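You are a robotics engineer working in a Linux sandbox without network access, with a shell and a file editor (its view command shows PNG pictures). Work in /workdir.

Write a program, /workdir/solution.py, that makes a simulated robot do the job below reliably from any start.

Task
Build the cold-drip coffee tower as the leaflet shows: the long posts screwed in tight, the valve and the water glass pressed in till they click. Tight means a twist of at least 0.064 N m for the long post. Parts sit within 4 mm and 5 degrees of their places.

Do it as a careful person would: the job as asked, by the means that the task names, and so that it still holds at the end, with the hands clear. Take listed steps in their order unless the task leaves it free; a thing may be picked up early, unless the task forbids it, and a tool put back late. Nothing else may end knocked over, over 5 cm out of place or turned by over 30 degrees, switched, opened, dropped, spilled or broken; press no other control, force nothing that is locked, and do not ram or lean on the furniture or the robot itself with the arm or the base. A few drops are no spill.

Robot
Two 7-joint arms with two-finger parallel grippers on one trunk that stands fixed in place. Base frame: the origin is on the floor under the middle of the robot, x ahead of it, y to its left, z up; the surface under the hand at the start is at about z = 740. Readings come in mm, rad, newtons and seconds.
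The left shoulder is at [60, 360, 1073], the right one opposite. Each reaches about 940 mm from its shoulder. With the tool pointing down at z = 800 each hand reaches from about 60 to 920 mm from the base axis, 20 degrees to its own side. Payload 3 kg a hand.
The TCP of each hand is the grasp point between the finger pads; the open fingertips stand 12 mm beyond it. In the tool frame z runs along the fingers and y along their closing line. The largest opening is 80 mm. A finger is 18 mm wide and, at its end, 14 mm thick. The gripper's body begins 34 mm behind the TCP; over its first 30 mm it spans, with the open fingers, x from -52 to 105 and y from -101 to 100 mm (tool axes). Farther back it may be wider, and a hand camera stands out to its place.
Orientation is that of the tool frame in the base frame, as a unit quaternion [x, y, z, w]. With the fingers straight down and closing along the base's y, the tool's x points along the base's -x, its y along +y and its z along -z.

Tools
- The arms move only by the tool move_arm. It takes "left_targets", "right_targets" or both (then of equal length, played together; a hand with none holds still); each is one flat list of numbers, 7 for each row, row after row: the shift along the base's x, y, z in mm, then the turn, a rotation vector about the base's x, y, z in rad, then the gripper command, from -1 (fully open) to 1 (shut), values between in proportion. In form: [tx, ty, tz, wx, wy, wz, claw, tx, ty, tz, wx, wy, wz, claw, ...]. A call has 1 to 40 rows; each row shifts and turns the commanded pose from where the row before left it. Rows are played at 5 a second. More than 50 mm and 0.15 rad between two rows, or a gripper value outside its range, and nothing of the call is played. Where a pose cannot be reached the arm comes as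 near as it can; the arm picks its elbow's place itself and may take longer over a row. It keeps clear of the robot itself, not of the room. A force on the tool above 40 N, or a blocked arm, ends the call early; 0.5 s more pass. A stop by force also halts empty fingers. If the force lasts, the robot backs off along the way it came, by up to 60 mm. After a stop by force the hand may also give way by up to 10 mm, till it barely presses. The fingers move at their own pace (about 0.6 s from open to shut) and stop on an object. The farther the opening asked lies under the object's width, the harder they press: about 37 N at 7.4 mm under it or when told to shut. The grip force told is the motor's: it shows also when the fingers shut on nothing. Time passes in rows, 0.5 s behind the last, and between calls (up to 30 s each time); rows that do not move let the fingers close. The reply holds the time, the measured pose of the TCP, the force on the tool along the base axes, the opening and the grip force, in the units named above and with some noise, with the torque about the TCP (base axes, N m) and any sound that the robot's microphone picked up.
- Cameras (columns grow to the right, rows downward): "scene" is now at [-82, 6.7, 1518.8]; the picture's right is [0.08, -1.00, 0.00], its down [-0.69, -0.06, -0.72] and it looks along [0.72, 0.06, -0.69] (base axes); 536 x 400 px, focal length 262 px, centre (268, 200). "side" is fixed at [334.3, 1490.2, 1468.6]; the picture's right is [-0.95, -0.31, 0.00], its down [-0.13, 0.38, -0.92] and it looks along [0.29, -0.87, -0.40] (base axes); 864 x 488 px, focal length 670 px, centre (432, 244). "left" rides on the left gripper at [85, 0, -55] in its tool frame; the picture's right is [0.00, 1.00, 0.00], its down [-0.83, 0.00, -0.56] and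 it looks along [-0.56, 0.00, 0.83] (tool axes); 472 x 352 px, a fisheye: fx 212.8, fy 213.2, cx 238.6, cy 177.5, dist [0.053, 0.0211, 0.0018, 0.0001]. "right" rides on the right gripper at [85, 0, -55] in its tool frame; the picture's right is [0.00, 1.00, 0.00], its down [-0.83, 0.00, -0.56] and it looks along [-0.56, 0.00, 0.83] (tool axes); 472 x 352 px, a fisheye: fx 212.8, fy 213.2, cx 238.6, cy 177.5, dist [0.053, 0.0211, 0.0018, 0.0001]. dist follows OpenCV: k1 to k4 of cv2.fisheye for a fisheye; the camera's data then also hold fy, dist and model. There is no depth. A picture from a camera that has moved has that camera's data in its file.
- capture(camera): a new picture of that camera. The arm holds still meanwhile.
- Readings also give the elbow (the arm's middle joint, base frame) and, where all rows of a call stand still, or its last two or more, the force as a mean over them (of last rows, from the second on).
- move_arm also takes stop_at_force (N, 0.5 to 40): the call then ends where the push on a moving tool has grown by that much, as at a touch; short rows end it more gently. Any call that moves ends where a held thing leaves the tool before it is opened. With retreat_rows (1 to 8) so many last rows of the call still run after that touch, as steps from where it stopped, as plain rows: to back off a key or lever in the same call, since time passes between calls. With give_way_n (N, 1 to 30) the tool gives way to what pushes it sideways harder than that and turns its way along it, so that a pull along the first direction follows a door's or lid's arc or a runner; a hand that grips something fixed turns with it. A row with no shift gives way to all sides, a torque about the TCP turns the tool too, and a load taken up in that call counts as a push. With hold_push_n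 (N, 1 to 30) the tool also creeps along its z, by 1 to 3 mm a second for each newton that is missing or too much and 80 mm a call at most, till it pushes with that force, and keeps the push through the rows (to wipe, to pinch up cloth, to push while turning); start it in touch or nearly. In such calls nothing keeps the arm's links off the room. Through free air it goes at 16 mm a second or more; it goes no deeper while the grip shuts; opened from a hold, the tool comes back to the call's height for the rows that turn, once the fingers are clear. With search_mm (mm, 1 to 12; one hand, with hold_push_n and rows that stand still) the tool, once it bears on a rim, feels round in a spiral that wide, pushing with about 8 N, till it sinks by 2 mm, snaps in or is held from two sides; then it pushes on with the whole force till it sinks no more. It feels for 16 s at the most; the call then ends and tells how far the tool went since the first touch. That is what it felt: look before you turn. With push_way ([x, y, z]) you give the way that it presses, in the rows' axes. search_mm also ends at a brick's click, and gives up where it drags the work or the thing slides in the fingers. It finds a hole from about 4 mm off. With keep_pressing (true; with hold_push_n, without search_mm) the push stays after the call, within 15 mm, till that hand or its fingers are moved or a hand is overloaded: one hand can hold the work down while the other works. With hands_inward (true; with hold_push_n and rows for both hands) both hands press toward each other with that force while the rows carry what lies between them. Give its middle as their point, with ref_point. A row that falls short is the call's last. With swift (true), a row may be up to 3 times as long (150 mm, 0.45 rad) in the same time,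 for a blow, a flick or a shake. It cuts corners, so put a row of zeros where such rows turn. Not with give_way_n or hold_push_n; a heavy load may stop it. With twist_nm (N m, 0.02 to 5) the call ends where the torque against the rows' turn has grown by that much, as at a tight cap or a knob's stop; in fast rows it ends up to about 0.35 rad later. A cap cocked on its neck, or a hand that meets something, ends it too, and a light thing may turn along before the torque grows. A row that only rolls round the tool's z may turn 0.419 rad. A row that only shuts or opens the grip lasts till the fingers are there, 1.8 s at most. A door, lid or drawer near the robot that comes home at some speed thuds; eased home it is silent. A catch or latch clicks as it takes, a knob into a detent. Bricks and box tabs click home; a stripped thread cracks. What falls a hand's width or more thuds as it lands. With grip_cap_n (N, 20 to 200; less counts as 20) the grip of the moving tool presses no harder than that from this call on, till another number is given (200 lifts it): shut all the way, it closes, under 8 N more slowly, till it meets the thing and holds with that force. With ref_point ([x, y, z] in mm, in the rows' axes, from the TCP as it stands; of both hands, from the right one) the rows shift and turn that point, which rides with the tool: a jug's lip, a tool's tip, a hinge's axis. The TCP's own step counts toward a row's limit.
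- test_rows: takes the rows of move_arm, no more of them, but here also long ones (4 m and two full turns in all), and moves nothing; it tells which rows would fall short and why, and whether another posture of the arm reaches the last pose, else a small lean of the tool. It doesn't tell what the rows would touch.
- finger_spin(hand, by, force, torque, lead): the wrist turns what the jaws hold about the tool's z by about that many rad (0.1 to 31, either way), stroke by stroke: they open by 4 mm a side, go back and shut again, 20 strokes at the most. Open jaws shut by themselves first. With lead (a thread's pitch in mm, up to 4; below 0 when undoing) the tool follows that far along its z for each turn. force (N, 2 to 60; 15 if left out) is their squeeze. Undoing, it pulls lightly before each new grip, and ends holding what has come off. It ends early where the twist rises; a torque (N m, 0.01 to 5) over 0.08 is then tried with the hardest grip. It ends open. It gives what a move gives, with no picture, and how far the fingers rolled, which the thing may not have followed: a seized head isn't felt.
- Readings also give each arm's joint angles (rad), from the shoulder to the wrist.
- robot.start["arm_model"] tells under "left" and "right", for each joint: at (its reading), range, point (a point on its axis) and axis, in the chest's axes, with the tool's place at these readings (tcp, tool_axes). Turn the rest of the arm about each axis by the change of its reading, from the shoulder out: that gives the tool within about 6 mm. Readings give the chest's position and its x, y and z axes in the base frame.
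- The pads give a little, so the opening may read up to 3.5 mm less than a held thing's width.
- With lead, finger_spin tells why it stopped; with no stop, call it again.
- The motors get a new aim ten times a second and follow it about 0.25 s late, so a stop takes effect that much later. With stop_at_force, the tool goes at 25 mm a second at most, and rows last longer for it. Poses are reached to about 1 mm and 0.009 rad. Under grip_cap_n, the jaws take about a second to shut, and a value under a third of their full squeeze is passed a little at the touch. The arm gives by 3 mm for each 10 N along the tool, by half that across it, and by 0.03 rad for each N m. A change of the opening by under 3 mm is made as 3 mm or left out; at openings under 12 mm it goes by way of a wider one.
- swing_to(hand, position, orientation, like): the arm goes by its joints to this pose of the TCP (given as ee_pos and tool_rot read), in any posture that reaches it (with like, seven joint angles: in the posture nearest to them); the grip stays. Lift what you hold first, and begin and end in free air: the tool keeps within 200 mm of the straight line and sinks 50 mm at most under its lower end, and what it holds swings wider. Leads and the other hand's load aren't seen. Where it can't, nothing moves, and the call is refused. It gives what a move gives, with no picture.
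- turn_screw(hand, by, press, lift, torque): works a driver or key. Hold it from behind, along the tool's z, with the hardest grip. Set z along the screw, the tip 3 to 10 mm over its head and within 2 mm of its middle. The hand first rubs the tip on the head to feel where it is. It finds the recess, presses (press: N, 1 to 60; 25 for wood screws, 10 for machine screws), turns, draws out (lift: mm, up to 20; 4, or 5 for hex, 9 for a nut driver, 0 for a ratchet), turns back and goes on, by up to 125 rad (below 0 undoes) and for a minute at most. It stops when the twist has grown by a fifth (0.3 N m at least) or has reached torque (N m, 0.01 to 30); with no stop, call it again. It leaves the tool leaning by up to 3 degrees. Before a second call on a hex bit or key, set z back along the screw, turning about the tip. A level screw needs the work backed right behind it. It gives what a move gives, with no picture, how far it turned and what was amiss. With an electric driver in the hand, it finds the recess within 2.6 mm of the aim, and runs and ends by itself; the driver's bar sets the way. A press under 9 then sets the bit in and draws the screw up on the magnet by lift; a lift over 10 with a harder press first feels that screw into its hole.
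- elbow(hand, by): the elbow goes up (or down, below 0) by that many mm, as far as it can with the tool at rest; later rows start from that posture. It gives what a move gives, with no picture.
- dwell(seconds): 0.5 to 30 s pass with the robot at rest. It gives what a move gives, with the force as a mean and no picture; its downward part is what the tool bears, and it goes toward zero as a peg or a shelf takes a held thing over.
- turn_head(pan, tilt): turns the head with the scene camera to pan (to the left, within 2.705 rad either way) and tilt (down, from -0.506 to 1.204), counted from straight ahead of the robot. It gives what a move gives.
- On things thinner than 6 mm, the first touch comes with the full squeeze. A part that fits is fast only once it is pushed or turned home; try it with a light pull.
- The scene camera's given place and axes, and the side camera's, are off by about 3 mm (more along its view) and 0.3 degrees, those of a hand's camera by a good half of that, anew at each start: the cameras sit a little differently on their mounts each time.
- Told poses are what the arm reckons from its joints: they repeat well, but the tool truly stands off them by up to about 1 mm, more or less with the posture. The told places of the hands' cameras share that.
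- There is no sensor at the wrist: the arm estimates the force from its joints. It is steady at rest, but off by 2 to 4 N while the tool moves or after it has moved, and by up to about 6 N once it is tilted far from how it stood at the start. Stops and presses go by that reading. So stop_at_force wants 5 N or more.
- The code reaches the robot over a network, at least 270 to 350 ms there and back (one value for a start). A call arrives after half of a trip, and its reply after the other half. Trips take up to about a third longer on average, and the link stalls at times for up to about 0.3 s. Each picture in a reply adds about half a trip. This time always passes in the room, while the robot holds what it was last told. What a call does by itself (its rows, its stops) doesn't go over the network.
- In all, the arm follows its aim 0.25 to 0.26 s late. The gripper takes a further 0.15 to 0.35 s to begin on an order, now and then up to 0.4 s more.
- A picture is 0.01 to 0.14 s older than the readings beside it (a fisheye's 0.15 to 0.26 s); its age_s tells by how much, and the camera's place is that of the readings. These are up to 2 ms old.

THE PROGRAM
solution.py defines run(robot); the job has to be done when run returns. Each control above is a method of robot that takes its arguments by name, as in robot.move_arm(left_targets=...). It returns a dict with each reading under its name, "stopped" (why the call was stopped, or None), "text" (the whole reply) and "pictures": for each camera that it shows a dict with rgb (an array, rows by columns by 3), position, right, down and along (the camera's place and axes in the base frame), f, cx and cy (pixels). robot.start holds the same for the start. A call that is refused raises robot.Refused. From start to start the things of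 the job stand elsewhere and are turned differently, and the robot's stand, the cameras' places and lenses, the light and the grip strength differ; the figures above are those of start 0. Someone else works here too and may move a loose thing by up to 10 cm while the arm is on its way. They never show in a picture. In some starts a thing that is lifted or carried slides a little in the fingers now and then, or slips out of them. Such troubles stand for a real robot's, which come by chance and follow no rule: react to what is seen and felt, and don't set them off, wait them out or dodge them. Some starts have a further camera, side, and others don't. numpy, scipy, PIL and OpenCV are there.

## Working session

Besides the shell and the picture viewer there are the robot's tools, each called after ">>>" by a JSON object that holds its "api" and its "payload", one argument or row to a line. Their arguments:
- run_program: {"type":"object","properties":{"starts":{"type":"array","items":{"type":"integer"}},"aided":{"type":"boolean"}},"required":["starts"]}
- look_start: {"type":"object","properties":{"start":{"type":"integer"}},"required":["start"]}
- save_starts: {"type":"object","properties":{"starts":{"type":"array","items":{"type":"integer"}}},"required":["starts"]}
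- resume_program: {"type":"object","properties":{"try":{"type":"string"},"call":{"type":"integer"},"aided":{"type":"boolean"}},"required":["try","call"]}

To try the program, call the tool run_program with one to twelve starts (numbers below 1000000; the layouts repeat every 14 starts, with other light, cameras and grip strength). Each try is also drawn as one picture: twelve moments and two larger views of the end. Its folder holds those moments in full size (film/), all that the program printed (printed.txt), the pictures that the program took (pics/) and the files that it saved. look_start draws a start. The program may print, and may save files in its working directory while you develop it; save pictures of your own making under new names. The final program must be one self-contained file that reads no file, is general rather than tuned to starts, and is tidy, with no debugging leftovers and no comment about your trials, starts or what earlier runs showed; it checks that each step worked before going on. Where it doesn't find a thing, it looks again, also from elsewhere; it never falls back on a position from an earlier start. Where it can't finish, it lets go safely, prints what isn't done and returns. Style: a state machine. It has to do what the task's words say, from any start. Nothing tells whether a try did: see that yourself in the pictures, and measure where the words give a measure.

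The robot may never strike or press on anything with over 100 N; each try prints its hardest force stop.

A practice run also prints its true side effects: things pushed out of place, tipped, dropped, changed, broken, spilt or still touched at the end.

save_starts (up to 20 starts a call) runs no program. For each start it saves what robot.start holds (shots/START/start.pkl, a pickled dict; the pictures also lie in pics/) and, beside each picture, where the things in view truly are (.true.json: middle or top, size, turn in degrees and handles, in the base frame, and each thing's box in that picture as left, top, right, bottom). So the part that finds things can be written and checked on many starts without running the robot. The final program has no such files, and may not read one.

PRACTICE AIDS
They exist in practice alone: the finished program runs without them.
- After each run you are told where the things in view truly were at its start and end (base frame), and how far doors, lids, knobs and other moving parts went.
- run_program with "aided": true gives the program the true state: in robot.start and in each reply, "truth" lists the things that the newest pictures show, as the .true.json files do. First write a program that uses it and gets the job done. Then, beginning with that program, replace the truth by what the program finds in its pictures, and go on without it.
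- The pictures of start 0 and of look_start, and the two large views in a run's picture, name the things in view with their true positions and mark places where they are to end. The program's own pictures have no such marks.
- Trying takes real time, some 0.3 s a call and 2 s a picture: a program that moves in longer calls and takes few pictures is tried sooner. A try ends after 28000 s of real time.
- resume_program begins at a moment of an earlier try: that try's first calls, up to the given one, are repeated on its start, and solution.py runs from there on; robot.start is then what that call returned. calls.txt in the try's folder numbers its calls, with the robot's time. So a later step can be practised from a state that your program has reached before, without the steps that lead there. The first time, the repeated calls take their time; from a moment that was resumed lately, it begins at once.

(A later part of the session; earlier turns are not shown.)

```bash
cd /workdir; ls; ls src dev; wc -l src/*; cat mk.sh; cat src/s0_base.py src/s1_shapes.py
```

```text
dev
mk.sh
pics
runs
shots
solution.py
src
start0
v
dev:
cam.py
data.py
dims.py
e1.py
e2.py
e3.py
e4.py
e5.py
e6.py
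e7.py
e8.py
gmm.py
harness.py
kin.py
lab.py
lib0.py
lib1.py
mont.py
par.sh
prof.py
render.py
t1.py
t2.py
t3.py
t4.py
t_arm.py
t_kin.py
train.py
truth.py
x1.py

src:
s0_base.py
s1_shapes.py
s2_scene.py
s3_vision.py
s4_world.py
s5_arm.py
s6_plan.py
s7_hand.py
   81 src/s0_base.py
  229 src/s1_shapes.py
   31 src/s2_scene.py
  373 src/s3_vision.py
  121 src/s4_world.py
  162 src/s5_arm.py
  151 src/s6_plan.py
  134 src/s7_hand.py
 1282 total
#!/bin/bash
# mk.sh            -> clean solution.py
# mk.sh dev/x.py   -> with harness and that experiment
cd /workdir
if [ -z "$1" ]; then cat src/s*.py > solution.py; else cat src/s*.py dev/harness.py "$@" > solution.py; fi
python3 -m py_compile solution.py && rm -rf __pycache__ && wc -l solution.py
"""Builds the cold-drip coffee tower.

The hand cameras find the parts by fitting models of them to the pictures. A planner picks a grip that
suits both where a part lies and where it goes, and lays the part down in between if there is none.
A state machine takes the leaflet's steps in turn and checks each before the next. Units: mm, rad, N.
"""
import math
from functools import cache, cached_property
from itertools import combinations, product
from typing import NamedTuple

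import cv2
import numpy as np
from numpy.linalg import inv, norm
from scipy.spatial.transform import Rotation

# ---------------------------------------------------------------------------------------------- geometry

X, Y, Z = np.eye(3)


def unit(v):
    v = np.asarray(v, float)
    return v / np.maximum(norm(v, axis=-1, keepdims=True), 1e-12)


def mul(R, v):
    return (R @ np.asarray(v, float)[..., None])[..., 0]


def turn(axis, angle):
    """Rotation matrices about one unit axis, for an array of angles."""
    k = np.array([[0, -axis[2], axis[1]], [axis[2], 0, -axis[0]], [-axis[1], axis[0], 0]])
    angle = np.asarray(angle, float)[..., None, None]
    return np.eye(3) + np.sin(angle) * k + (1 - np.cos(angle)) * (k @ k)


def spin(rotvec):
    return Rotation.from_rotvec(rotvec).as_matrix()


def rotvec(R):
    return Rotation.from_matrix(R).as_rotvec()


def frame(p=(0, 0, 0), R=np.eye(3)):
    """4 x 4 poses from places and rotation matrices."""
    p, R = np.asarray(p, float), np.asarray(R, float)
    T = np.zeros(np.broadcast_shapes(p.shape[:-1], R.shape[:-2]) + (4, 4))
    T[..., :3, :3], T[..., :3, 3], T[..., 3, 3] = R, p, 1
    return T


def place(T, points):
    """Points (n, 3) given in the frames T (..., 4, 4), as (..., n, 3)."""
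    return np.asarray(points) @ T[..., :3, :3].swapaxes(-1, -2) + T[..., None, :3, 3]


def axes(z, towards=X):
    """Rotation matrices with this z axis and the x axis as near to `towards` as it can be."""
    z = unit(z)
    y = unit(np.cross(z, np.asarray(towards, float) + [0, 1e-5, 2e-5]))
    return np.stack([np.cross(y, z), y, np.broadcast_to(z, y.shape)], -1)


def grid(*ranges):
    return np.stack(np.meshgrid(*ranges, indexing='ij'), -1).reshape(-1, len(ranges))


def span(low, high, step):
    return np.linspace(low, high, max(1, math.ceil(abs(high - low) / step - 1e-9)) + 1)


def angle_between(u, v):
    return np.arccos(np.clip((unit(u) * unit(v)).sum(-1), -1, 1))


def heading(v):
    return np.arctan2(v[..., 1], v[..., 0])


# ------------------------------------------------------------------------------------------------ shapes

WOOD, BIRCH, WALNUT, BRASS, GLASS, STEEL, WHITE, BLACK, FLOOR, CLOTH, GROUNDS, HOLE = range(12)
FAMILY = np.array([WOOD, BIRCH, WALNUT, BRASS, GLASS, GLASS, GLASS, BLACK, FLOOR, CLOTH, BLACK, BLACK])


class Round:
    """A solid of revolution about z. Its profile runs outward, up and inward through corners
    (radius, height, material of the face that follows)."""
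    CELL, MARGIN = 0.5, 30

    def __init__(self, *profile):
        self.a = np.array(profile, float)[:, :2]
        self.b = np.roll(self.a, -1, 0)
        self.material = np.array([corner[2] for corner in profile])
        self.normal = unit((self.b - self.a)[:, ::-1] * [1, -1])
        self.faces = np.flatnonzero(self.a[:, 0] + self.b[:, 0] > 0)
        self.low, self.high = np.array([0, self.a[:, 1].min() - self.MARGIN]), self.a.max(0) + self.MARGIN

    @cached_property
    def table(self):
        """Signed distance and nearest material over a grid of radius and height."""
        ranges = [np.arange(low, high + self.CELL, self.CELL) for low, high in zip(self.low, self.high)]
        q = grid(*ranges)[:, None] + 1e-4
        a, d = self.a[self.faces], (self.b - self.a)[self.faces]
        t = np.clip(((q - a) * d).sum(-1) / (d * d).sum(-1), 0, 1)
        gap = norm(q - a - t[..., None] * d, axis=-1)
        t = (q[..., 1] - a[:, 1]) / (d[:, 1] + 1e-9)
        inside = ((t > 0) & (t < 1) & (a[:, 0] + t * d[:, 0] > q[..., 0])).sum(1) % 2
        size = [len(r) for r in ranges]
        return (gap.min(1) * (1 - 2 * inside)).reshape(size), self.material[self.faces][gap.argmin(1)].reshape(size)

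    def probe(self, P):
        """Signed distance and nearest material at the points P."""
        r, z = np.hypot(P[..., 0], P[..., 1]), P[..., 2]
        near_r, near_z = np.minimum(r, self.high[0]), np.clip(z, self.low[1], self.high[1])
        cell = (near_r / self.CELL + 0.5).astype(int), ((near_z - self.low[1]) / self.CELL + 0.5).astype(int)
        return self.table[0][cell] + np.hypot(r - near_r, z - near_z), self.table[1][cell]

    def surface(self, step):
        rings = []
        for a, b in zip(self.a[self.faces], self.b[self.faces]):
            for t in span(0, 1, step / norm(b - a))[:-1]:
                r, z = a + t * (b - a)
                angle = span(0, 2 * np.pi, min(step / max(r, 0.1), 1))[:-1]
                rings.append(np.c_[r * np.cos(angle), r * np.sin(angle), np.full(len(angle), z)])
        return np.concatenate(rings)

    def edges(self, eye, step):
        """Outlines and borders of materials seen from eye, as rows of point, tangent, outward way, material."""
        rows, aside, bearing = [], math.hypot(eye[0], eye[1]), math.atan2(eye[1], eye[0])

        def radial(angle, r, z):
            return np.stack(np.broadcast_arrays(r * np.cos(angle), r * np.sin(angle), z), -1)

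        for i in self.faces:
            (r, z), (nr, nz), along = self.a[i], self.normal[i], self.b[i] - self.a[i]
            if r > 0:
                angle = bearing + span(0, 2 * np.pi, min(step / r, 0.5))[:-1]
                P, before, after = radial(angle, r, z), radial(angle, *self.normal[i - 1]), radial(angle, nr, nz)
                sees_before, sees_after = (((eye - P) * n).sum(1) > 0 for n in (before, after))
                convex = self.normal[i - 1] @ along < -1e-6
                outline = (sees_before != sees_after) & convex
                border = sees_before & sees_after & (self.material[i - 1] != self.material[i])
                way = np.where(outline[:, None], before + after, radial(angle, *along))
                material = np.where(sees_before, self.material[i - 1], self.material[i])
                rows.append(np.c_[P, radial(angle + np.pi / 2, 1, 0), way, material][outline | border])
            cos = (nr * r - nz * (eye[2] - z)) / (nr * aside) if nr > 0.01 and aside > 0 else 2
            if abs(cos) < 1:
                count = max(1, round(norm(along) / step))
                t = (np.arange(count) + 0.5) / count
                for angle in bearing + math.acos(cos) * np.array([-1, 1]):
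                    same = np.r_[radial(angle, *along), radial(angle, nr, nz), self.material[i]]
                    rows.append(np.c_[radial(angle, r + t * along[0], z + t * along[1]), np.tile(same, (count, 1))])
        return np.concatenate(rows)


class Block:
    """A box between two corners. Only the rim of its top face is looked for."""

    def __init__(self, low, high, material=BLACK):
        self.low, self.high, self.material = np.array(low, float), np.array(high, float), material

    def probe(self, P):
        q = np.abs(P - (self.low + self.high) / 2) - (self.high - self.low) / 2
        return norm(np.maximum(q, 0), axis=-1) + np.minimum(q.max(-1), 0), np.full(q.shape[:-1], self.material)

    def surface(self, step):
        ranges = [span(low, high, step) for low, high in zip(self.low, self.high)]
        return np.concatenate([grid(*[r[[0, -1]] if i == k else r for i, r in enumerate(ranges)]) for k in range(3)])

    def edges(self, eye, step):
        (x0, y0, _), (x1, y1, z) = self.low, self.high
        corners, rows = np.array([[x0, y0, z], [x1, y0, z], [x1, y1, z], [x0, y1, z]]), []
        for a, b in zip(corners, np.roll(corners, -1, 0)):
            t = span(0, 1, 2 * step / norm(b - a))[1:-1, None]
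            same = np.r_[b - a, np.cross(unit(b - a), Z), self.material]
            rows.append(np.c_[a + t * (b - a), np.tile(same, (len(t), 1))])
        return np.concatenate(rows)


class Model:
    """A rigid body: a main solid and further ones at offsets. Its origin is the middle of its foot."""

    def __init__(self, main, *others):
        self.pieces = [(main, np.zeros(3))] + [(solid, np.array(at, float)) for solid, at in others]
        self.rounds = [piece for piece in self.pieces if isinstance(piece[0], Round)]
        self.skins, self.templates = {}, {}
        points = self.surface(12)
        self.middle = (points.min(0) + points.max(0)) / 2 * (Z if isinstance(main, Round) else 1)
        self.radius = norm(points - self.middle, axis=1).max()

    def distance(self, P, pieces=None):
        return np.min([solid.probe(P - at)[0] for solid, at in pieces or self.pieces], 0)

    def material(self, P):
        gaps, materials = zip(*(solid.probe(P - at) for solid, at in self.pieces))
        return np.choose(np.argmin(gaps, 0), materials)

    def surface(self, step):
        if step not in self.skins:
            self.skins[step] = np.concatenate([solid.surface(step) + at for solid, at in self.pieces])
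        return self.skins[step]

    def edges(self, eye, step):
        """Points, tangents, outward ways and inner materials of the edges that the body doesn't hide itself."""
        rows = np.concatenate([solid.edges(eye - at, step) + np.r_[at, [0] * 7] for solid, at in self.pieces])
        P, tangent = rows[:, :3], unit(rows[:, 3:6])
        back = unit(eye - P)
        out = unit(np.cross(tangent, back))
        out *= np.sign((out * rows[:, 6:9]).sum(1))[:, None]
        ray = (P + 0.8 * out)[:, None] + np.geomspace(2.5, min(2 * self.radius, 150), 24)[:, None] * back[:, None]
        seen = self.distance(ray).min(1) > -0.3
        return P[seen], tangent[seen], out[seen], rows[seen, 9].astype(int)

    def template(self, degrees):
        """How the main solid looks from this far off its axis, on the side of x: points about the middle
        and their materials, first within the outline and then as many just outside it."""
        if degrees not in self.templates:
            solid, cell, count = self.pieces[0][0], max(self.radius / 28, 1), 90
            view = turn(Y, math.radians(degrees))
            ticks, depths = np.arange(-36, 37) * cell, span(self.radius, -self.radius, 1)
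            P = (grid(ticks, ticks, depths) @ view.T).reshape(len(ticks) ** 2, -1, 3)
            gap, material = solid.probe(P + self.middle)
            hit, nearest = gap.min(1) < 0.2, gap.min(1)
            first = np.arange(len(P)), np.where(hit, (gap < 0.2).argmax(1), gap.argmin(1))
            rng = np.random.default_rng(0)
            shown = material[first][hit]
            rarity = np.bincount(shown)[shown] ** -0.4
            inner = rng.choice(np.flatnonzero(hit), count, p=rarity / rarity.sum())
            outer = rng.choice(np.flatnonzero((nearest > cell) & (nearest < 3 * cell + 3)), count)
            chosen = np.r_[inner, outer]
            self.templates[degrees] = P[first][chosen], material[first][chosen]
        return self.templates[degrees]


def ring(outer, inner, height, material):
    return Round((inner, 0, material), (outer, 0, material), (outer, height, material), (inner, height, HOLE))


def holder(outer, inner, height):
    return Round((0, -1, WOOD), (outer, -1, WOOD), (outer, height, WOOD), (inner, height, HOLE), (inner, 0.5, HOLE),
                 (0, 0.5, HOLE))


def spot(radius):
    """The dark mouth of a hole."""
    return Round((0, -0.2, HOLE), (radius, -0.2, HOLE), (radius, 0, HOLE), (0, 0, HOLE))


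def circle_of_three(z, start=0.0):
    return [np.array([62 * math.cos(a), 62 * math.sin(a), z]) for a in start + np.arange(3) * 2 * np.pi / 3]


def post(stud_radius, stud, length):
    return Model(Round((0, 0, STEEL), (stud_radius, 0, STEEL), (stud_radius, stud, BRASS), (7.2, stud, BRASS),
                       (7.2, length - 13.4, BRASS), (3.35, length - 13.4, STEEL), (3.35, length - 3, STEEL),
                       (2.1, length, STEEL), (0, length, STEEL)))


BASE = Model(Round((0, 0, WALNUT), (80, 0, WALNUT), (80, 18.1, WALNUT), (30.2, 18.1, HOLE), (30.2, 11.2, WOOD),
                   (0, 11.2, WOOD)), *[(spot(4.95), at) for at in circle_of_three(18.1)])
CUP_SHELF = Model(ring(75.7, 26.05, 11.2, WALNUT), *[(spot(3.9), at) for at in circle_of_three(11.2)],
                  *[(ring(9.9, 4.7, 10.6, BRASS), at) for at in circle_of_three(11.2, np.pi / 3)])
TOP_SHELF = Model(Round((8.7, 0, WALNUT), (75.7, 0, WALNUT), (75.7, 11.2, WALNUT), (19, 11.2, BRASS), (19, 24.1, BRASS),
                        (8.7, 24.1, HOLE)), *[(spot(4), at) for at in circle_of_three(11.2)])
LONG_POST, SHORT_POST = post(5, 11.2, 136), post(4, 10, 88)
FLASK = Model(Round((0, 0, GLASS), (26, 0, GLASS), (29, 2.5, GLASS), (29, 28.9, WHITE), (29, 37.5, GLASS),
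                    (29, 44.3, GLASS), (19.8, 59, GLASS), (19.8, 72.1, GLASS), (17.1, 72.1, GLASS), (17.1, 59, GLASS),
                    (26.5, 44, GLASS), (26.5, 4, GLASS), (0, 4, GLASS)))
CUP = Model(Round((0, 0, GLASS), (4.1, 0, GLASS), (4.3, 9, GLASS), (25, 20.6, GLASS), (25, 46.1, GLASS),
                  (29.4, 46.1, GLASS), (29.4, 50.1, GLASS), (25, 50.1, GLASS), (25, 66, GLASS), (22.3, 66, GLASS),
                  (22.3, 49.2, GROUNDS), (0, 49.2, GROUNDS)))
SCREEN = Model(Round((0, 0, STEEL), (20.4, 0, STEEL), (20.4, 2.8, STEEL), (3, 2.8, STEEL), (3, 19.3, STEEL),
                     (6.45, 19.3, STEEL), (6.45, 34, STEEL), (0, 34, STEEL)))
VALVE = Model(Round((0, 0, STEEL), (1.7, 0, STEEL), (2.5, 10, STEEL), (8.3, 15.5, STEEL), (8.3, 40, BLACK),
                    (14.8, 40, BLACK), (14.8, 55.8, BLACK), (5.8, 55.8, BLACK), (5.8, 44, BLACK), (0, 44, BLACK)))
WATER_GLASS = Model(Round((0, 0, BRASS), (3.7, 0, BRASS), (5.6, 3, BRASS), (5.6, 10.9, GLASS), (24, 19.7, GLASS),
                          (29, 32.4, GLASS), (29, 79, GLASS), (26.5, 79, GLASS), (26.5, 33, GLASS), (22, 22, GLASS),
                          (0, 14, GLASS)))
LID = Model(Round((0, 0, WALNUT), (23.8, 0, WALNUT), (23.8, 6.7, WALNUT), (29.4, 6.7, WALNUT), (29.4, 11.2, WALNUT),
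                  (8, 14.2, BRASS), (8, 29, BRASS), (0, 29, BRASS)))


class Thing:
    """A model at a pose."""

    def __init__(self, name, model, T=None):
        self.name, self.model, self.T = name, model, T

    @cached_property
    def middle(self):
        return place(self.T, [self.model.middle])[0]

    @cached_property
    def top(self):
        return place(self.T, self.model.surface(12))[:, 2].max()

    @property
    def axis(self):
        return self.T[:3, 2]

    def at(self, T):
        return Thing(self.name, self.model, T)

    def distance(self, P):
        return self.model.distance((P - self.T[:3, 3]) @ self.T[:3, :3])
```

```bash
cd /workdir; cat src/s2_scene.py; cut -c1-220 src/s3_vision.py
```

```text
TABLE_Z = 740.0
TABLE = Model(Block((0, -596, -40), (700, 596, 0), WOOD))
LEAFLET, LEAFLET_LEAN = Model(Block((0, -207, -6), (303, 207, 0), WHITE)), turn(Y, math.radians(-61))
POST_SEATS = {LONG_POST: [(-80, y, 11.5) for y in (-15, 45, 105)], SHORT_POST: [(x, -90, 11.5) for x in (-12, 43, 98)]}
POST_BOARD = Model(Block((-140, -135, 0), (140, 135, 10), BIRCH),
                   *[(holder(12, 5.5, 12.5), (x, y, 10)) for seats in POST_SEATS.values() for x, y, _ in seats])
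GLASS_BOARD = Model(Block((-140, -135, 0), (140, 135, 10), BIRCH), (holder(33.3, 25.8, 48.2), (-90, 5, 10)),
                    (holder(15.5, 8.5, 40), (-10, 97, 10)), (holder(12.4, 6.2, 12.7), (85, 90, 10)))
SHELF_SEATS = {CUP_SHELF: (40, 49, 22), TOP_SHELF: (55, -47, 22)}

# The leaflet's steps after the base: each part's seat in the frame of the base.
SEATS = {'flask': frame(11.2 * Z),
         **{f'long post {k + 1}': frame(at) for k, at in enumerate(circle_of_three(6.9))},
         'cup shelf': frame(129.5 * Z), 'grounds cup': frame(94.6 * Z), 'drip screen': frame(143.8 * Z),
         **{f'short post {k + 1}': frame(at) for k, at in enumerate(circle_of_three(141.3, np.pi / 3))},
         'top shelf': frame(215.9 * Z, turn(Z, np.pi / 3)), 'valve': frame(200 * Z), 'water glass': frame(244.9 * Z),
         'lid': frame(317.2 * Z)}

# The hand, in the tool's frame.
CAMERA = frame((85, 0, -55), np.c_[Y, (-0.8262, 0, -0.5633), (-0.5633, 0, 0.8262)])
FULL_GAP = 80.0


def hand_blocks(gap):
    blocks = [Block((-21, -102, -112), (21, 102, -34)), Block((-52, -17, -79), (-20, 17, -42))]
    for inner, outer, low, high in ((0, 14, -5, 12), (1, 21, -14, -5), (4, 27, -34, -14)):
        blocks += [Block((-9, gap / 2 + inner, low), (9, gap / 2 + outer, high)),
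                   Block((-9, -gap / 2 - outer, low), (9, -gap / 2 - inner, high))]
    return blocks


# ------------------------------------------------------------------------------------------------ vision

# Each material's look as a mix of (share, brightness, warmth, greenness, and the spread of these three),
# all as logarithms against the table top's colour.
COLOURS = {
    WOOD: [(0.90, -0.07, 0.73, 0.109, 0.21, 0.09, 0.018), (0.10, 0.22, 0.40, 0.065, 0.17, 0.14, 0.023)],
    BIRCH: [(0.89, 0.11, 0.43, 0.101, 0.18, 0.07, 0.018), (0.11, -0.34, 0.49, 0.099, 0.34, 0.08, 0.018)],
    WALNUT: [(0.50, -0.73, 0.74, 0.009, 0.16, 0.11, 0.020), (0.34, -0.98, 0.95, 0.041, 0.19, 0.09, 0.026),
             (0.16, -0.28, 0.39, 0.001, 0.23, 0.14, 0.030)],
    BRASS: [(0.52, -0.93, 1.73, 0.387, 0.19, 0.13, 0.046), (0.30, -0.71, 1.37, 0.301, 0.27, 0.13, 0.050),
            (0.18, -0.31, 1.00, 0.240, 0.34, 0.17, 0.049)],
    GLASS: [(0.60, -0.09, 0.13, 0.098, 0.19, 0.08, 0.022), (0.40, -0.24, 0.23, 0.092, 0.17, 0.09, 0.021)],
    STEEL: [(0.57, -0.24, 0.24, 0.055, 0.23, 0.09, 0.018), (0.27, 0.31, 0.07, 0.043, 0.26, 0.09, 0.018),
            (0.15, -0.41, 0.49, 0.076, 0.17, 0.08, 0.019)],
    WHITE: [(1.00, 0.27, 0.18, 0.060, 0.21, 0.09, 0.018)],
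    BLACK: [(0.65, -1.41, 0.18, 0.015, 0.41, 0.13, 0.028), (0.35, -1.89, 0.33, -0.016, 0.26, 0.19, 0.046)],
    FLOOR: [(0.76, -0.15, 0.56, 0.047, 0.26, 0.11, 0.018), (0.24, -1.12, 0.15, 0.048, 0.46, 0.56, 0.055)],
    CLOTH: [(0.64, -0.46, 0.51, -0.088, 0.47, 0.14, 0.056), (0.36, -0.98, 1.05, -0.335, 0.44, 0.24, 0.118)],
    GROUNDS: [(1.00, -1.70, 0.51, -0.056, 0.20, 0.09, 0.033)],
    HOLE: [(0.64, -2.18, 0.51, -0.078, 0.20, 0.24, 0.057), (0.36, -1.58, 1.06, 0.036, 0.21, 0.16, 0.071)],
}
FAR = 1e4


class Eye:
    """One hand's camera: its lens, its colour balance and the correction of its told place."""

    def __init__(self, picture):
        self.focal, self.centre = np.array([picture['f'], picture['fy']]), np.array([picture['cx'], picture['cy']])
        self.dist, self.size = np.array(picture['dist']), np.array(picture['rgb'].shape[1::-1])
        self.fix, self.table_colour, self.hands = np.eye(4), np.array([0.66, 0.46, 0.27]), {}
        self.shape = tuple(self.size[::-1] // 2)
        xy = (grid(np.arange(self.shape[0]), np.arange(self.shape[1]))[:, ::-1] * 2 + 0.5 - self.centre) / self.focal
        angles = np.linspace(0, 1.6, 200)
        angle = np.interp(norm(xy, axis=1), self.bend(angles), angles)
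        self.rays = np.c_[unit(xy) * np.sin(angle)[:, None], np.cos(angle)]
        self.rim = angle > 1.06

    def bend(self, angle):
        k, a = self.dist, angle * angle
        return angle * (1 + a * (k[0] + a * (k[1] + a * (k[2] + a * k[3]))))

    def project(self, P):
        """Pixels and distances of points given in the camera's frame."""
        aside = np.maximum(np.hypot(P[..., 0], P[..., 1]), 1e-9)
        scale = self.bend(np.arctan2(aside, P[..., 2])) / aside
        return self.centre + self.focal * P[..., :2] * scale[..., None], np.hypot(aside, P[..., 2])

    def hand_depth(self, gap):
        """Distance to the own hand along each ray; nought outside the lens's circle."""
        gap = round(gap)
        if gap not in self.hands:
            T = CAMERA @ self.fix
            rays, depth = self.rays @ T[:3, :3].T + 1e-9, np.where(self.rim, 0, FAR)
            for block in hand_blocks(gap):
                a, b = (block.low - 2.5 - T[:3, 3]) / rays, (block.high + 2.5 - T[:3, 3]) / rays
                enter, leave = np.minimum(a, b).max(1), np.maximum(a, b).min(1)
                depth = np.where((enter < leave) & (enter > 0), np.minimum(depth, enter), depth)
            self.hands[gap] = depth
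        return self.hands[gap]


class View:
    """A picture of a hand's camera."""

    def __init__(self, picture, eye, gap):
        self.eye, self.gap, self.rgb, self.traced = eye, gap, picture['rgb'], {}
        self.told = frame(picture['position'], np.c_[picture['right'], picture['down'], picture['along']])
        self.told[:3, :3] = spin(rotvec(self.told[:3, :3]))
        self.tool = self.told @ inv(CAMERA)

    @property
    def T(self):
        return self.told @ self.eye.fix

    @cached_property
    def tone(self):
        """Brightness, warmth and greenness of each pixel."""
        r, g, b = np.log(self.rgb / (255 * self.eye.table_colour) * [1.3, 1, 0.6] + 0.08).transpose(2, 0, 1)
        return np.stack([(r + g + b) / 3, r - b, g - (r + b) / 2], -1).astype(np.float32)

    @cached_property
    def materials(self):
        """For each material, how far each pixel looks like it rather than like anything else (0 to 1)."""
        tone = cv2.GaussianBlur(self.tone, (0, 0), 0.7).transpose(2, 0, 1).copy()
        like = np.zeros((len(COLOURS),) + tone.shape[1:], np.float32)
        for material, mix in COLOURS.items():
            for share, *numbers in mix:
                off = sum(((tone[k] - numbers[k]) / numbers[k + 3]) ** 2 for k in range(3))
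                like[material] += share / math.prod(numbers[3:]) * (1 + off / 8) ** -5.5
        usual = like.mean(0) + 0.15 * (like[WOOD] + like[BIRCH] + like[FLOOR]) + 0.01
        return like / (like + usual)

    def project(self, P):
        T = self.T
        return self.eye.project((P - T[:3, 3]) @ T[:3, :3])

    def pixel(self, uv, stride=1):
        """Row and column indices for these pixels."""
        col, row = (np.clip(uv[..., k] + 0.5, 0, self.eye.size[k] - 1).astype(int) // stride for k in range(2))
        return row, col

    def trace(self, thing):
        """The rays that meet the thing's round pieces, at what distance and on what material."""
        local, known = inv(thing.T) @ self.T, self.traced.get(thing.name)
        if known is None or np.abs(known[0] - local).max() > 1 or np.abs(known[0] - local)[:, :3].max() > 0.02:
            model, start = thing.model, local[:3, 3]
            rays, towards = self.eye.rays @ local[:3, :3].T, model.middle - start
            along = rays @ towards
            half = model.radius ** 2 - towards @ towards + along ** 2
            live = np.flatnonzero((half > 0) & (along > -model.radius))
            reached, end = np.maximum(along - np.sqrt(np.abs(half)), 5), along + np.sqrt(np.abs(half))
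            met = np.zeros(len(rays), bool)
            for _ in range(40 if model.rounds else 0):
                gap = model.distance(start + rays[live] * reached[live, None], model.rounds)
                reached[live] += np.maximum(gap, 0.6)
                met[live[gap < 0.4]] = True
                live = live[(gap >= 0.4) & (reached[live] < end[live])]
            material = model.material(start + rays[met] * reached[met, None])
            known = self.traced[thing.name] = local, np.flatnonzero(met), reached[met], material
        return known[1:]

    def cover(self, things):
        """Half-size pictures of the distance to the hand or the nearest of these things, and of what it is made."""
        depth = self.eye.hand_depth(self.gap).copy()
        family = np.zeros(len(depth), np.uint8)
        for thing in things:
            rays, distance, material = self.trace(thing)
            nearer = distance < depth[rays]
            depth[rays[nearer]], family[rays[nearer]] = distance[nearer], FAMILY[material[nearer]]
        depth = depth.reshape(self.eye.shape).astype(np.float32)
        depth[[0, -1]] = depth[:, [0, -1]] = 0
        return cv2.erode(depth, np.ones((3, 3))), cv2.dilate(family.reshape(self.eye.shape), np.ones((3, 3)))

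    def sight(self, P, cover, material=None):
        """Pixels of these points, and whether each is in sight and not in front of more of that material."""
        uv, distance = self.project(P)
        cell = self.pixel(uv, 2)
        seen = cover[0][cell] > distance - 4
        if material is not None:
            seen &= (cover[0][cell] == FAR) | (cover[1][cell] != FAMILY[material])
        return uv, seen

    def match(self, P, material, cover):
        """For sets of points (..., n, 3) whose first half should show a material and whose second half should not:
        each half's agreement, and the share of it that tells, as (2, ..., 2)."""
        uv, seen = self.sight(P, cover, material)
        agree = (2 * self.materials[(material,) + self.pixel(uv)] - 1) * seen
        halves = seen.shape[:-1] + (2, -1)
        return np.array([agree.reshape(halves).mean(-1) * [1, -1], seen.reshape(halves).mean(-1)])

    def measure(self, thing, reach, cover):
        """Seeks the thing's edges within `reach` pixels. Gives for each its point, its outward way, how far out
        it was found (mm), pixels per mm, how clear it was (0 to 1) and its material."""
        T = thing.T
        eye = (inv(T) @ self.T)[:3, 3]
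        step = max(3 * norm(eye - thing.model.middle) / self.eye.focal[0], 1.5)
        P, tangent, out, material = thing.model.edges(eye, step)
        P, tangent, out = place(T, P), tangent @ T[:3, :3].T, out @ T[:3, :3].T
        uv, seen = self.sight(P, cover)
        P, tangent, out, material, uv = P[seen], tangent[seen], out[seen], material[seen], uv[seen]
        if not len(P):
            return np.zeros((0, 10))
        along = unit(self.project(P + 0.3 * tangent)[0] - uv)
        across = along[:, ::-1] * [1, -1]
        scale = ((self.project(P + 0.3 * out)[0] - uv) * across).sum(1) / 0.3
        across, scale = across * np.sign(scale)[:, None], np.abs(scale)
        ticks = np.arange(-2 * reach - 6, 2 * reach + 7) / 2
        lines = uv[:, None] + ticks[:, None] * across[:, None]
        tone = sum(cv2.remap(self.tone, (lines + side * along[:, None]).astype(np.float32), None, cv2.INTER_CUBIC)
                   for side in (-0.7, 0.7)) / 2
        tone = tone * [1, 1, 1.5] * np.exp(0.5 * tone[..., :1])
        slope = norm(tone[:, 6:-4] + tone[:, 7:-3] - tone[:, 4:-6] - tone[:, 3:-7], axis=-1) / 2
        inside = self.materials[(material[:, None],) + self.pixel(lines)]
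        drop = (inside[:, :-12] + inside[:, 2:-10] - inside[:, 10:-2] - inside[:, 12:]) / 2
        peak = (slope[:, 1:-1] >= slope[:, :-2]) & (slope[:, 1:-1] > slope[:, 2:])
        clear = peak * slope[:, 1:-1] / (slope[:, 1:-1] + 0.12) * np.clip(0.3 + drop, 0.05, 1)
        best = (clear * np.exp(-(ticks[6:-6] / reach) ** 2)).argmax(1)
        rows = np.arange(len(P))
        a, b, c = (slope[rows, best + k] for k in range(3))
        offset = ticks[6 + best] + np.clip((a - c) / np.minimum(a - 2 * b + c, -1e-6), -1, 1) / 4
        return np.c_[P, out, offset / scale, scale, clear[rows, best], material]


def twist(step, about):
    """The rigid motion for a shift (first three) and a turn about a point (last three)."""
    R = spin(step[3:])
    return frame(about + step[:3] - R @ about, R)


def edge_terms(edges, about, reach):
    """Linear terms of a rigid motion about a point, the misfits and the weights, for measured edges."""
    P, out, offset, scale, clear = edges[:, :3], edges[:, 3:6], *edges[:, 6:9].T
    weight = clear * scale ** 2 / (1 + (offset * scale / (0.25 * reach)) ** 2) ** 2
    return np.c_[out, np.cross(P - about, out)], offset, weight


def fit(thing, views, others, spread, reaches=(6, 4, 3, 2, 2)):
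    """Moves a thing onto its edges in the views. `spread` is how far it may be off: along and about its own
    axes. Gives the thing at its new pose and the share of its edges that were found there."""
    covers, start, moved = [view.cover(others) for view in views], thing.T, np.zeros(6)
    prior, basis = np.diag(0.6 / np.square(spread)), np.kron(np.eye(2), start[:3, :3])
    for reach in reaches:
        edges = np.concatenate([view.measure(thing, reach, cover) for view, cover in zip(views, covers)])
        for _ in range(3):
            J, offset, weight = edge_terms(edges, thing.middle, reach)
            J = J @ basis
            step = np.linalg.solve(J.T * weight @ J + prior, J.T @ (weight * offset) - prior @ moved)
            moved += step
            edges[:, 6] -= J @ step
            thing = thing.at(twist(basis @ step, thing.middle) @ thing.T)
    found = np.minimum(edges[:, 8] / 0.35, 1) * np.exp(-(edges[:, 6] * edges[:, 7]) ** 2 / 1.5)
    weight = (np.bincount(edges[:, 9].astype(int)) + 10.0)[edges[:, 9].astype(int)] ** -0.5
    return thing, found @ weight / (weight.sum() + 1)


def rate(model, middles, ups, views, covers):
    """How well a round model with these middles and axes matches the views' colours (1 at best)."""
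    total = np.zeros((2, len(middles), 2))
    for view, cover in zip(views, covers):
        back = view.T[:3, 3] - middles
        slant = np.round(np.degrees(angle_between(back, ups)) / 10).astype(int) * 10
        kinds, which = np.unique(slant, return_inverse=True)
        P, material = (np.array(rows)[which] for rows in zip(*map(model.template, kinds)))
        nearness = (250 / np.maximum(norm(back, axis=1, keepdims=True), 150)) ** 2
        total += nearness * view.match(place(frame(middles, axes(ups, back)), P), material, cover)
    return total[0] / (total[1] + 0.2) @ [0.6, 0.4]


def best_views(point, views, things, count):
    """The nearest views that have this point in sight, and their covers."""
    around = point + 25 * np.r_[np.eye(3), -np.eye(3)[:2]]
    views = [view for view in views if view.sight(around, view.cover([]))[1].mean() > 0.5]
    views = sorted(views, key=lambda view: norm(view.T[:3, 3] - point))[:count]
    return views, [view.cover(things) for view in views]


def share_of(material, points, views, things, blur=5):
    """How far the views show this material at these points, where no known thing accounts for it."""
    total, sight = np.zeros(len(points)), np.zeros(len(points))
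    for view in views:
        uv, seen = view.sight(points, view.cover(things), material)
        weight = seen * (300 / np.maximum(norm(points - view.T[:3, 3], axis=1), 200)) ** 2
        total += weight * cv2.blur(view.materials[material], (blur, blur))[view.pixel(uv)]
        sight += weight
    return total / (sight + 0.4)


def peaks(points, score, count, apart):
    spots, score = [], score.copy()
    while len(spots) < count and score.max() > 0.15:
        spots.append(points[score.argmax()])
        score[norm((points - spots[-1])[:, :2], axis=1) < apart] = 0
    return spots


def foot(model, ups):
    """How far a round model reaches below its middle when its axis points these ways."""
    r, z = model.pieces[0][0].a.T
    return (r * np.hypot(ups[:, :1], ups[:, 1:2]) - (z - model.middle[2]) * ups[:, 2:]).max(1)


def climb(model, middles, ups, views, covers):
    """Improves guesses at a round model's middle and axis by the views' colours. Gives the best unlike poses."""
    rng = np.random.default_rng(0)
    for noise, count in ((5, 12), (4, 9), (3, 7), (2, 5), (1.2, 4), (0, 3)):
        middles[:, 2] = np.maximum(middles[:, 2], TABLE_Z - 1 + foot(model, ups))
        score, kept = rate(model, middles, ups, views, covers), []
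        least = score.max() - 0.12 - 0.05 * noise
        while len(kept) < count and score.max() > least:
            kept.append(score.argmax())
            score[(ups @ ups[kept[-1]] > 0.88) & (norm(middles - middles[kept[-1]], axis=1) < 0.5 * model.radius)] = -9
        again = np.repeat(kept, 30 if noise else 1)
        shake = rng.normal(size=(2, len(again), 3)) * noise * (np.arange(len(again)) % 30 > 0)[:, None]
        middles, ups = middles[again] + shake[0], unit(ups[again] + shake[1] * 1.5 / model.radius)
    return frame(middles - ups * model.middle[2], axes(ups))


def guesses(model, spot):
    """Middles and axes for a round model that stands or lies near a spot."""
    rng, large = np.random.default_rng(0), model.radius > 75
    ups = unit(rng.normal(size=(400 if large else 1000, 3)))
    ups[:300 if large else 120], ups[-40:] = Z, -Z
    middles = spot + model.radius * (0.25 * rng.normal(size=ups.shape) + 0.3 * ups * rng.normal(size=(len(ups), 1)))
    middles[:, 2] = TABLE_Z + foot(model, ups) + rng.choice([0, 0, 5, 10, 10, 22, 22 if large else 2, 34], len(ups))
    return middles, ups


def turn_to_holes(thing, views, covers):
    """Turns a disc about its axis till its holes and sockets lie where the views show them."""
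    if len(thing.model.pieces) == 1:
        return thing
    marks = np.array([at + [0, 0, solid.a[:, 1].max()] for solid, at in thing.model.pieces[1:]])
    poses = thing.T @ frame(R=turn(Z, np.radians(np.arange(0, 120, 2))))
    score = np.zeros(len(poses))
    for view, cover in zip(views, covers):
        uv, seen = view.sight(place(poses, marks), cover)
        look = np.stack([-cv2.blur(view.tone[..., 0], (3, 3)), 2 * cv2.blur(view.materials[BRASS], (9, 9))])
        look = look[((np.arange(len(marks)) >= 3).astype(int),) + view.pixel(uv)]
        if seen.any():
            score += ((look - np.median(look[seen])) * seen).sum(1)
    return thing.at(poses[score.argmax()])


LOOSE = (8, 8, 8, 0.2, 0.2, 0.1)


def quality(thing, found, views, covers):
    """How sure it is that the thing is there: by its colours and by its edges."""
    return (rate(thing.model, thing.middle[None], thing.axis[None], views, covers)[0] + found) / 2


def best_pose(thing, middles, ups, views, others):
    """The thing in the pose that suits the views best, starting from these guesses, and how sure that is."""
    near, covers = best_views(middles.mean(0), views, others, 6)
    poses = climb(thing.model, middles, ups, near, covers) if near else []
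    fitted = [fit(turn_to_holes(thing.at(T), near, covers), near, others, LOOSE) for T in poses]
    return max([(t, quality(t, found, near, covers)) for t, found in fitted] + [(thing, 0)], key=lambda pair: pair[1])


def slide(model, start, scatter, views, others):
    """Shifts and turns a block on the table, about `scatter` from a start, to where its top matches the views."""
    block, rng, covers = model.pieces[0][0], np.random.default_rng(0), [view.cover(others) for view in views]
    rim = block.edges(None, (block.high - block.low).sum() / 80)
    best, spread = start, np.array(scatter, float)
    for _ in range(7):
        band = np.clip(spread[0] / 2, 6, 50)
        points = np.concatenate([rim[:, :3] + rim[:, 6:9] * band * k for k in (-1.5, -0.5, 0.5, 1.5)])
        steps = rng.normal(size=(200, 3)) * spread * (np.arange(200) > 0)[:, None]
        poses = frame(best[:3, 3] + np.c_[steps[:, :2], np.zeros(200)], turn(Z, steps[:, 2]) @ best[:3, :3])
        P = place(poses, points)
        total = sum(view.match(P, np.array(block.material), cover) for view, cover in zip(views, covers))
        score = (total[0] / (total[1] + 0.5)).mean(-1)
        best, spread = poses[score.argmax()], spread * 0.55
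    return best, score.max()


def balance(views):
    """Takes the table top's colour, in the views of one camera, as that camera's measure for all colours."""
    colours = []
    for view in views:
        x, y, _ = view.tool[:3, 3]
        uv, seen = view.sight(grid(span(x - 150, x + 250, 8), span(y - 300, y + 300, 8), [TABLE_Z]), view.cover([]))
        colours.append(view.rgb[view.pixel(uv[seen])] + 1.0)
    colours = np.concatenate(colours)
    colours = colours[colours[:, 1] > np.percentile(colours[:, 1], 35)]
    warmth = colours[:, 0] / colours[:, 2]
    views[0].eye.table_colour = np.median(colours[warmth > np.percentile(warmth, 60)], 0) / 255


def calibrate(views, things, others):
    """Fits the place of one camera on its hand, together with things that lie flat at known heights."""
    eye, things, size = views[0].eye, list(things), 6 + 3 * len(things)
    prior, moved = np.diag(0.6 / np.square([2, 2, 2] + [0.004] * 3 + [8, 8, 0.1] * len(things))), np.zeros(size)
    for reach in (7, 5, 4, 3, 2, 2):
        normal, right = prior.copy(), -prior @ moved
        for view in views:
            for k, thing in enumerate(things):
                if norm(thing.middle - view.T[:3, 3]) < 450:
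                    edges = view.measure(thing, reach, view.cover([t for t in others if t.name != thing.name]))
                    own, offset, weight = edge_terms(edges, thing.middle, reach)
                    J = np.zeros((len(edges), size))
                    J[:, :6] = -edge_terms(edges, view.T[:3, 3], reach)[0] @ np.kron(np.eye(2), view.T[:3, :3])
                    J[:, 6 + 3 * k:9 + 3 * k] = own[:, [0, 1, 5]]
                    normal, right = normal + 0.1 * J.T * weight @ J, right + 0.1 * J.T @ (weight * offset)
        step = np.linalg.solve(normal, right)
        moved += step
        eye.fix = eye.fix @ twist(step[:6], np.zeros(3))
        things = [thing.at(twist(np.array([x, y, 0, 0, 0, yaw]), thing.middle) @ thing.T)
                  for thing, (x, y, yaw) in zip(things, step[6:].reshape(-1, 3))]
    eye.hands.clear()
```

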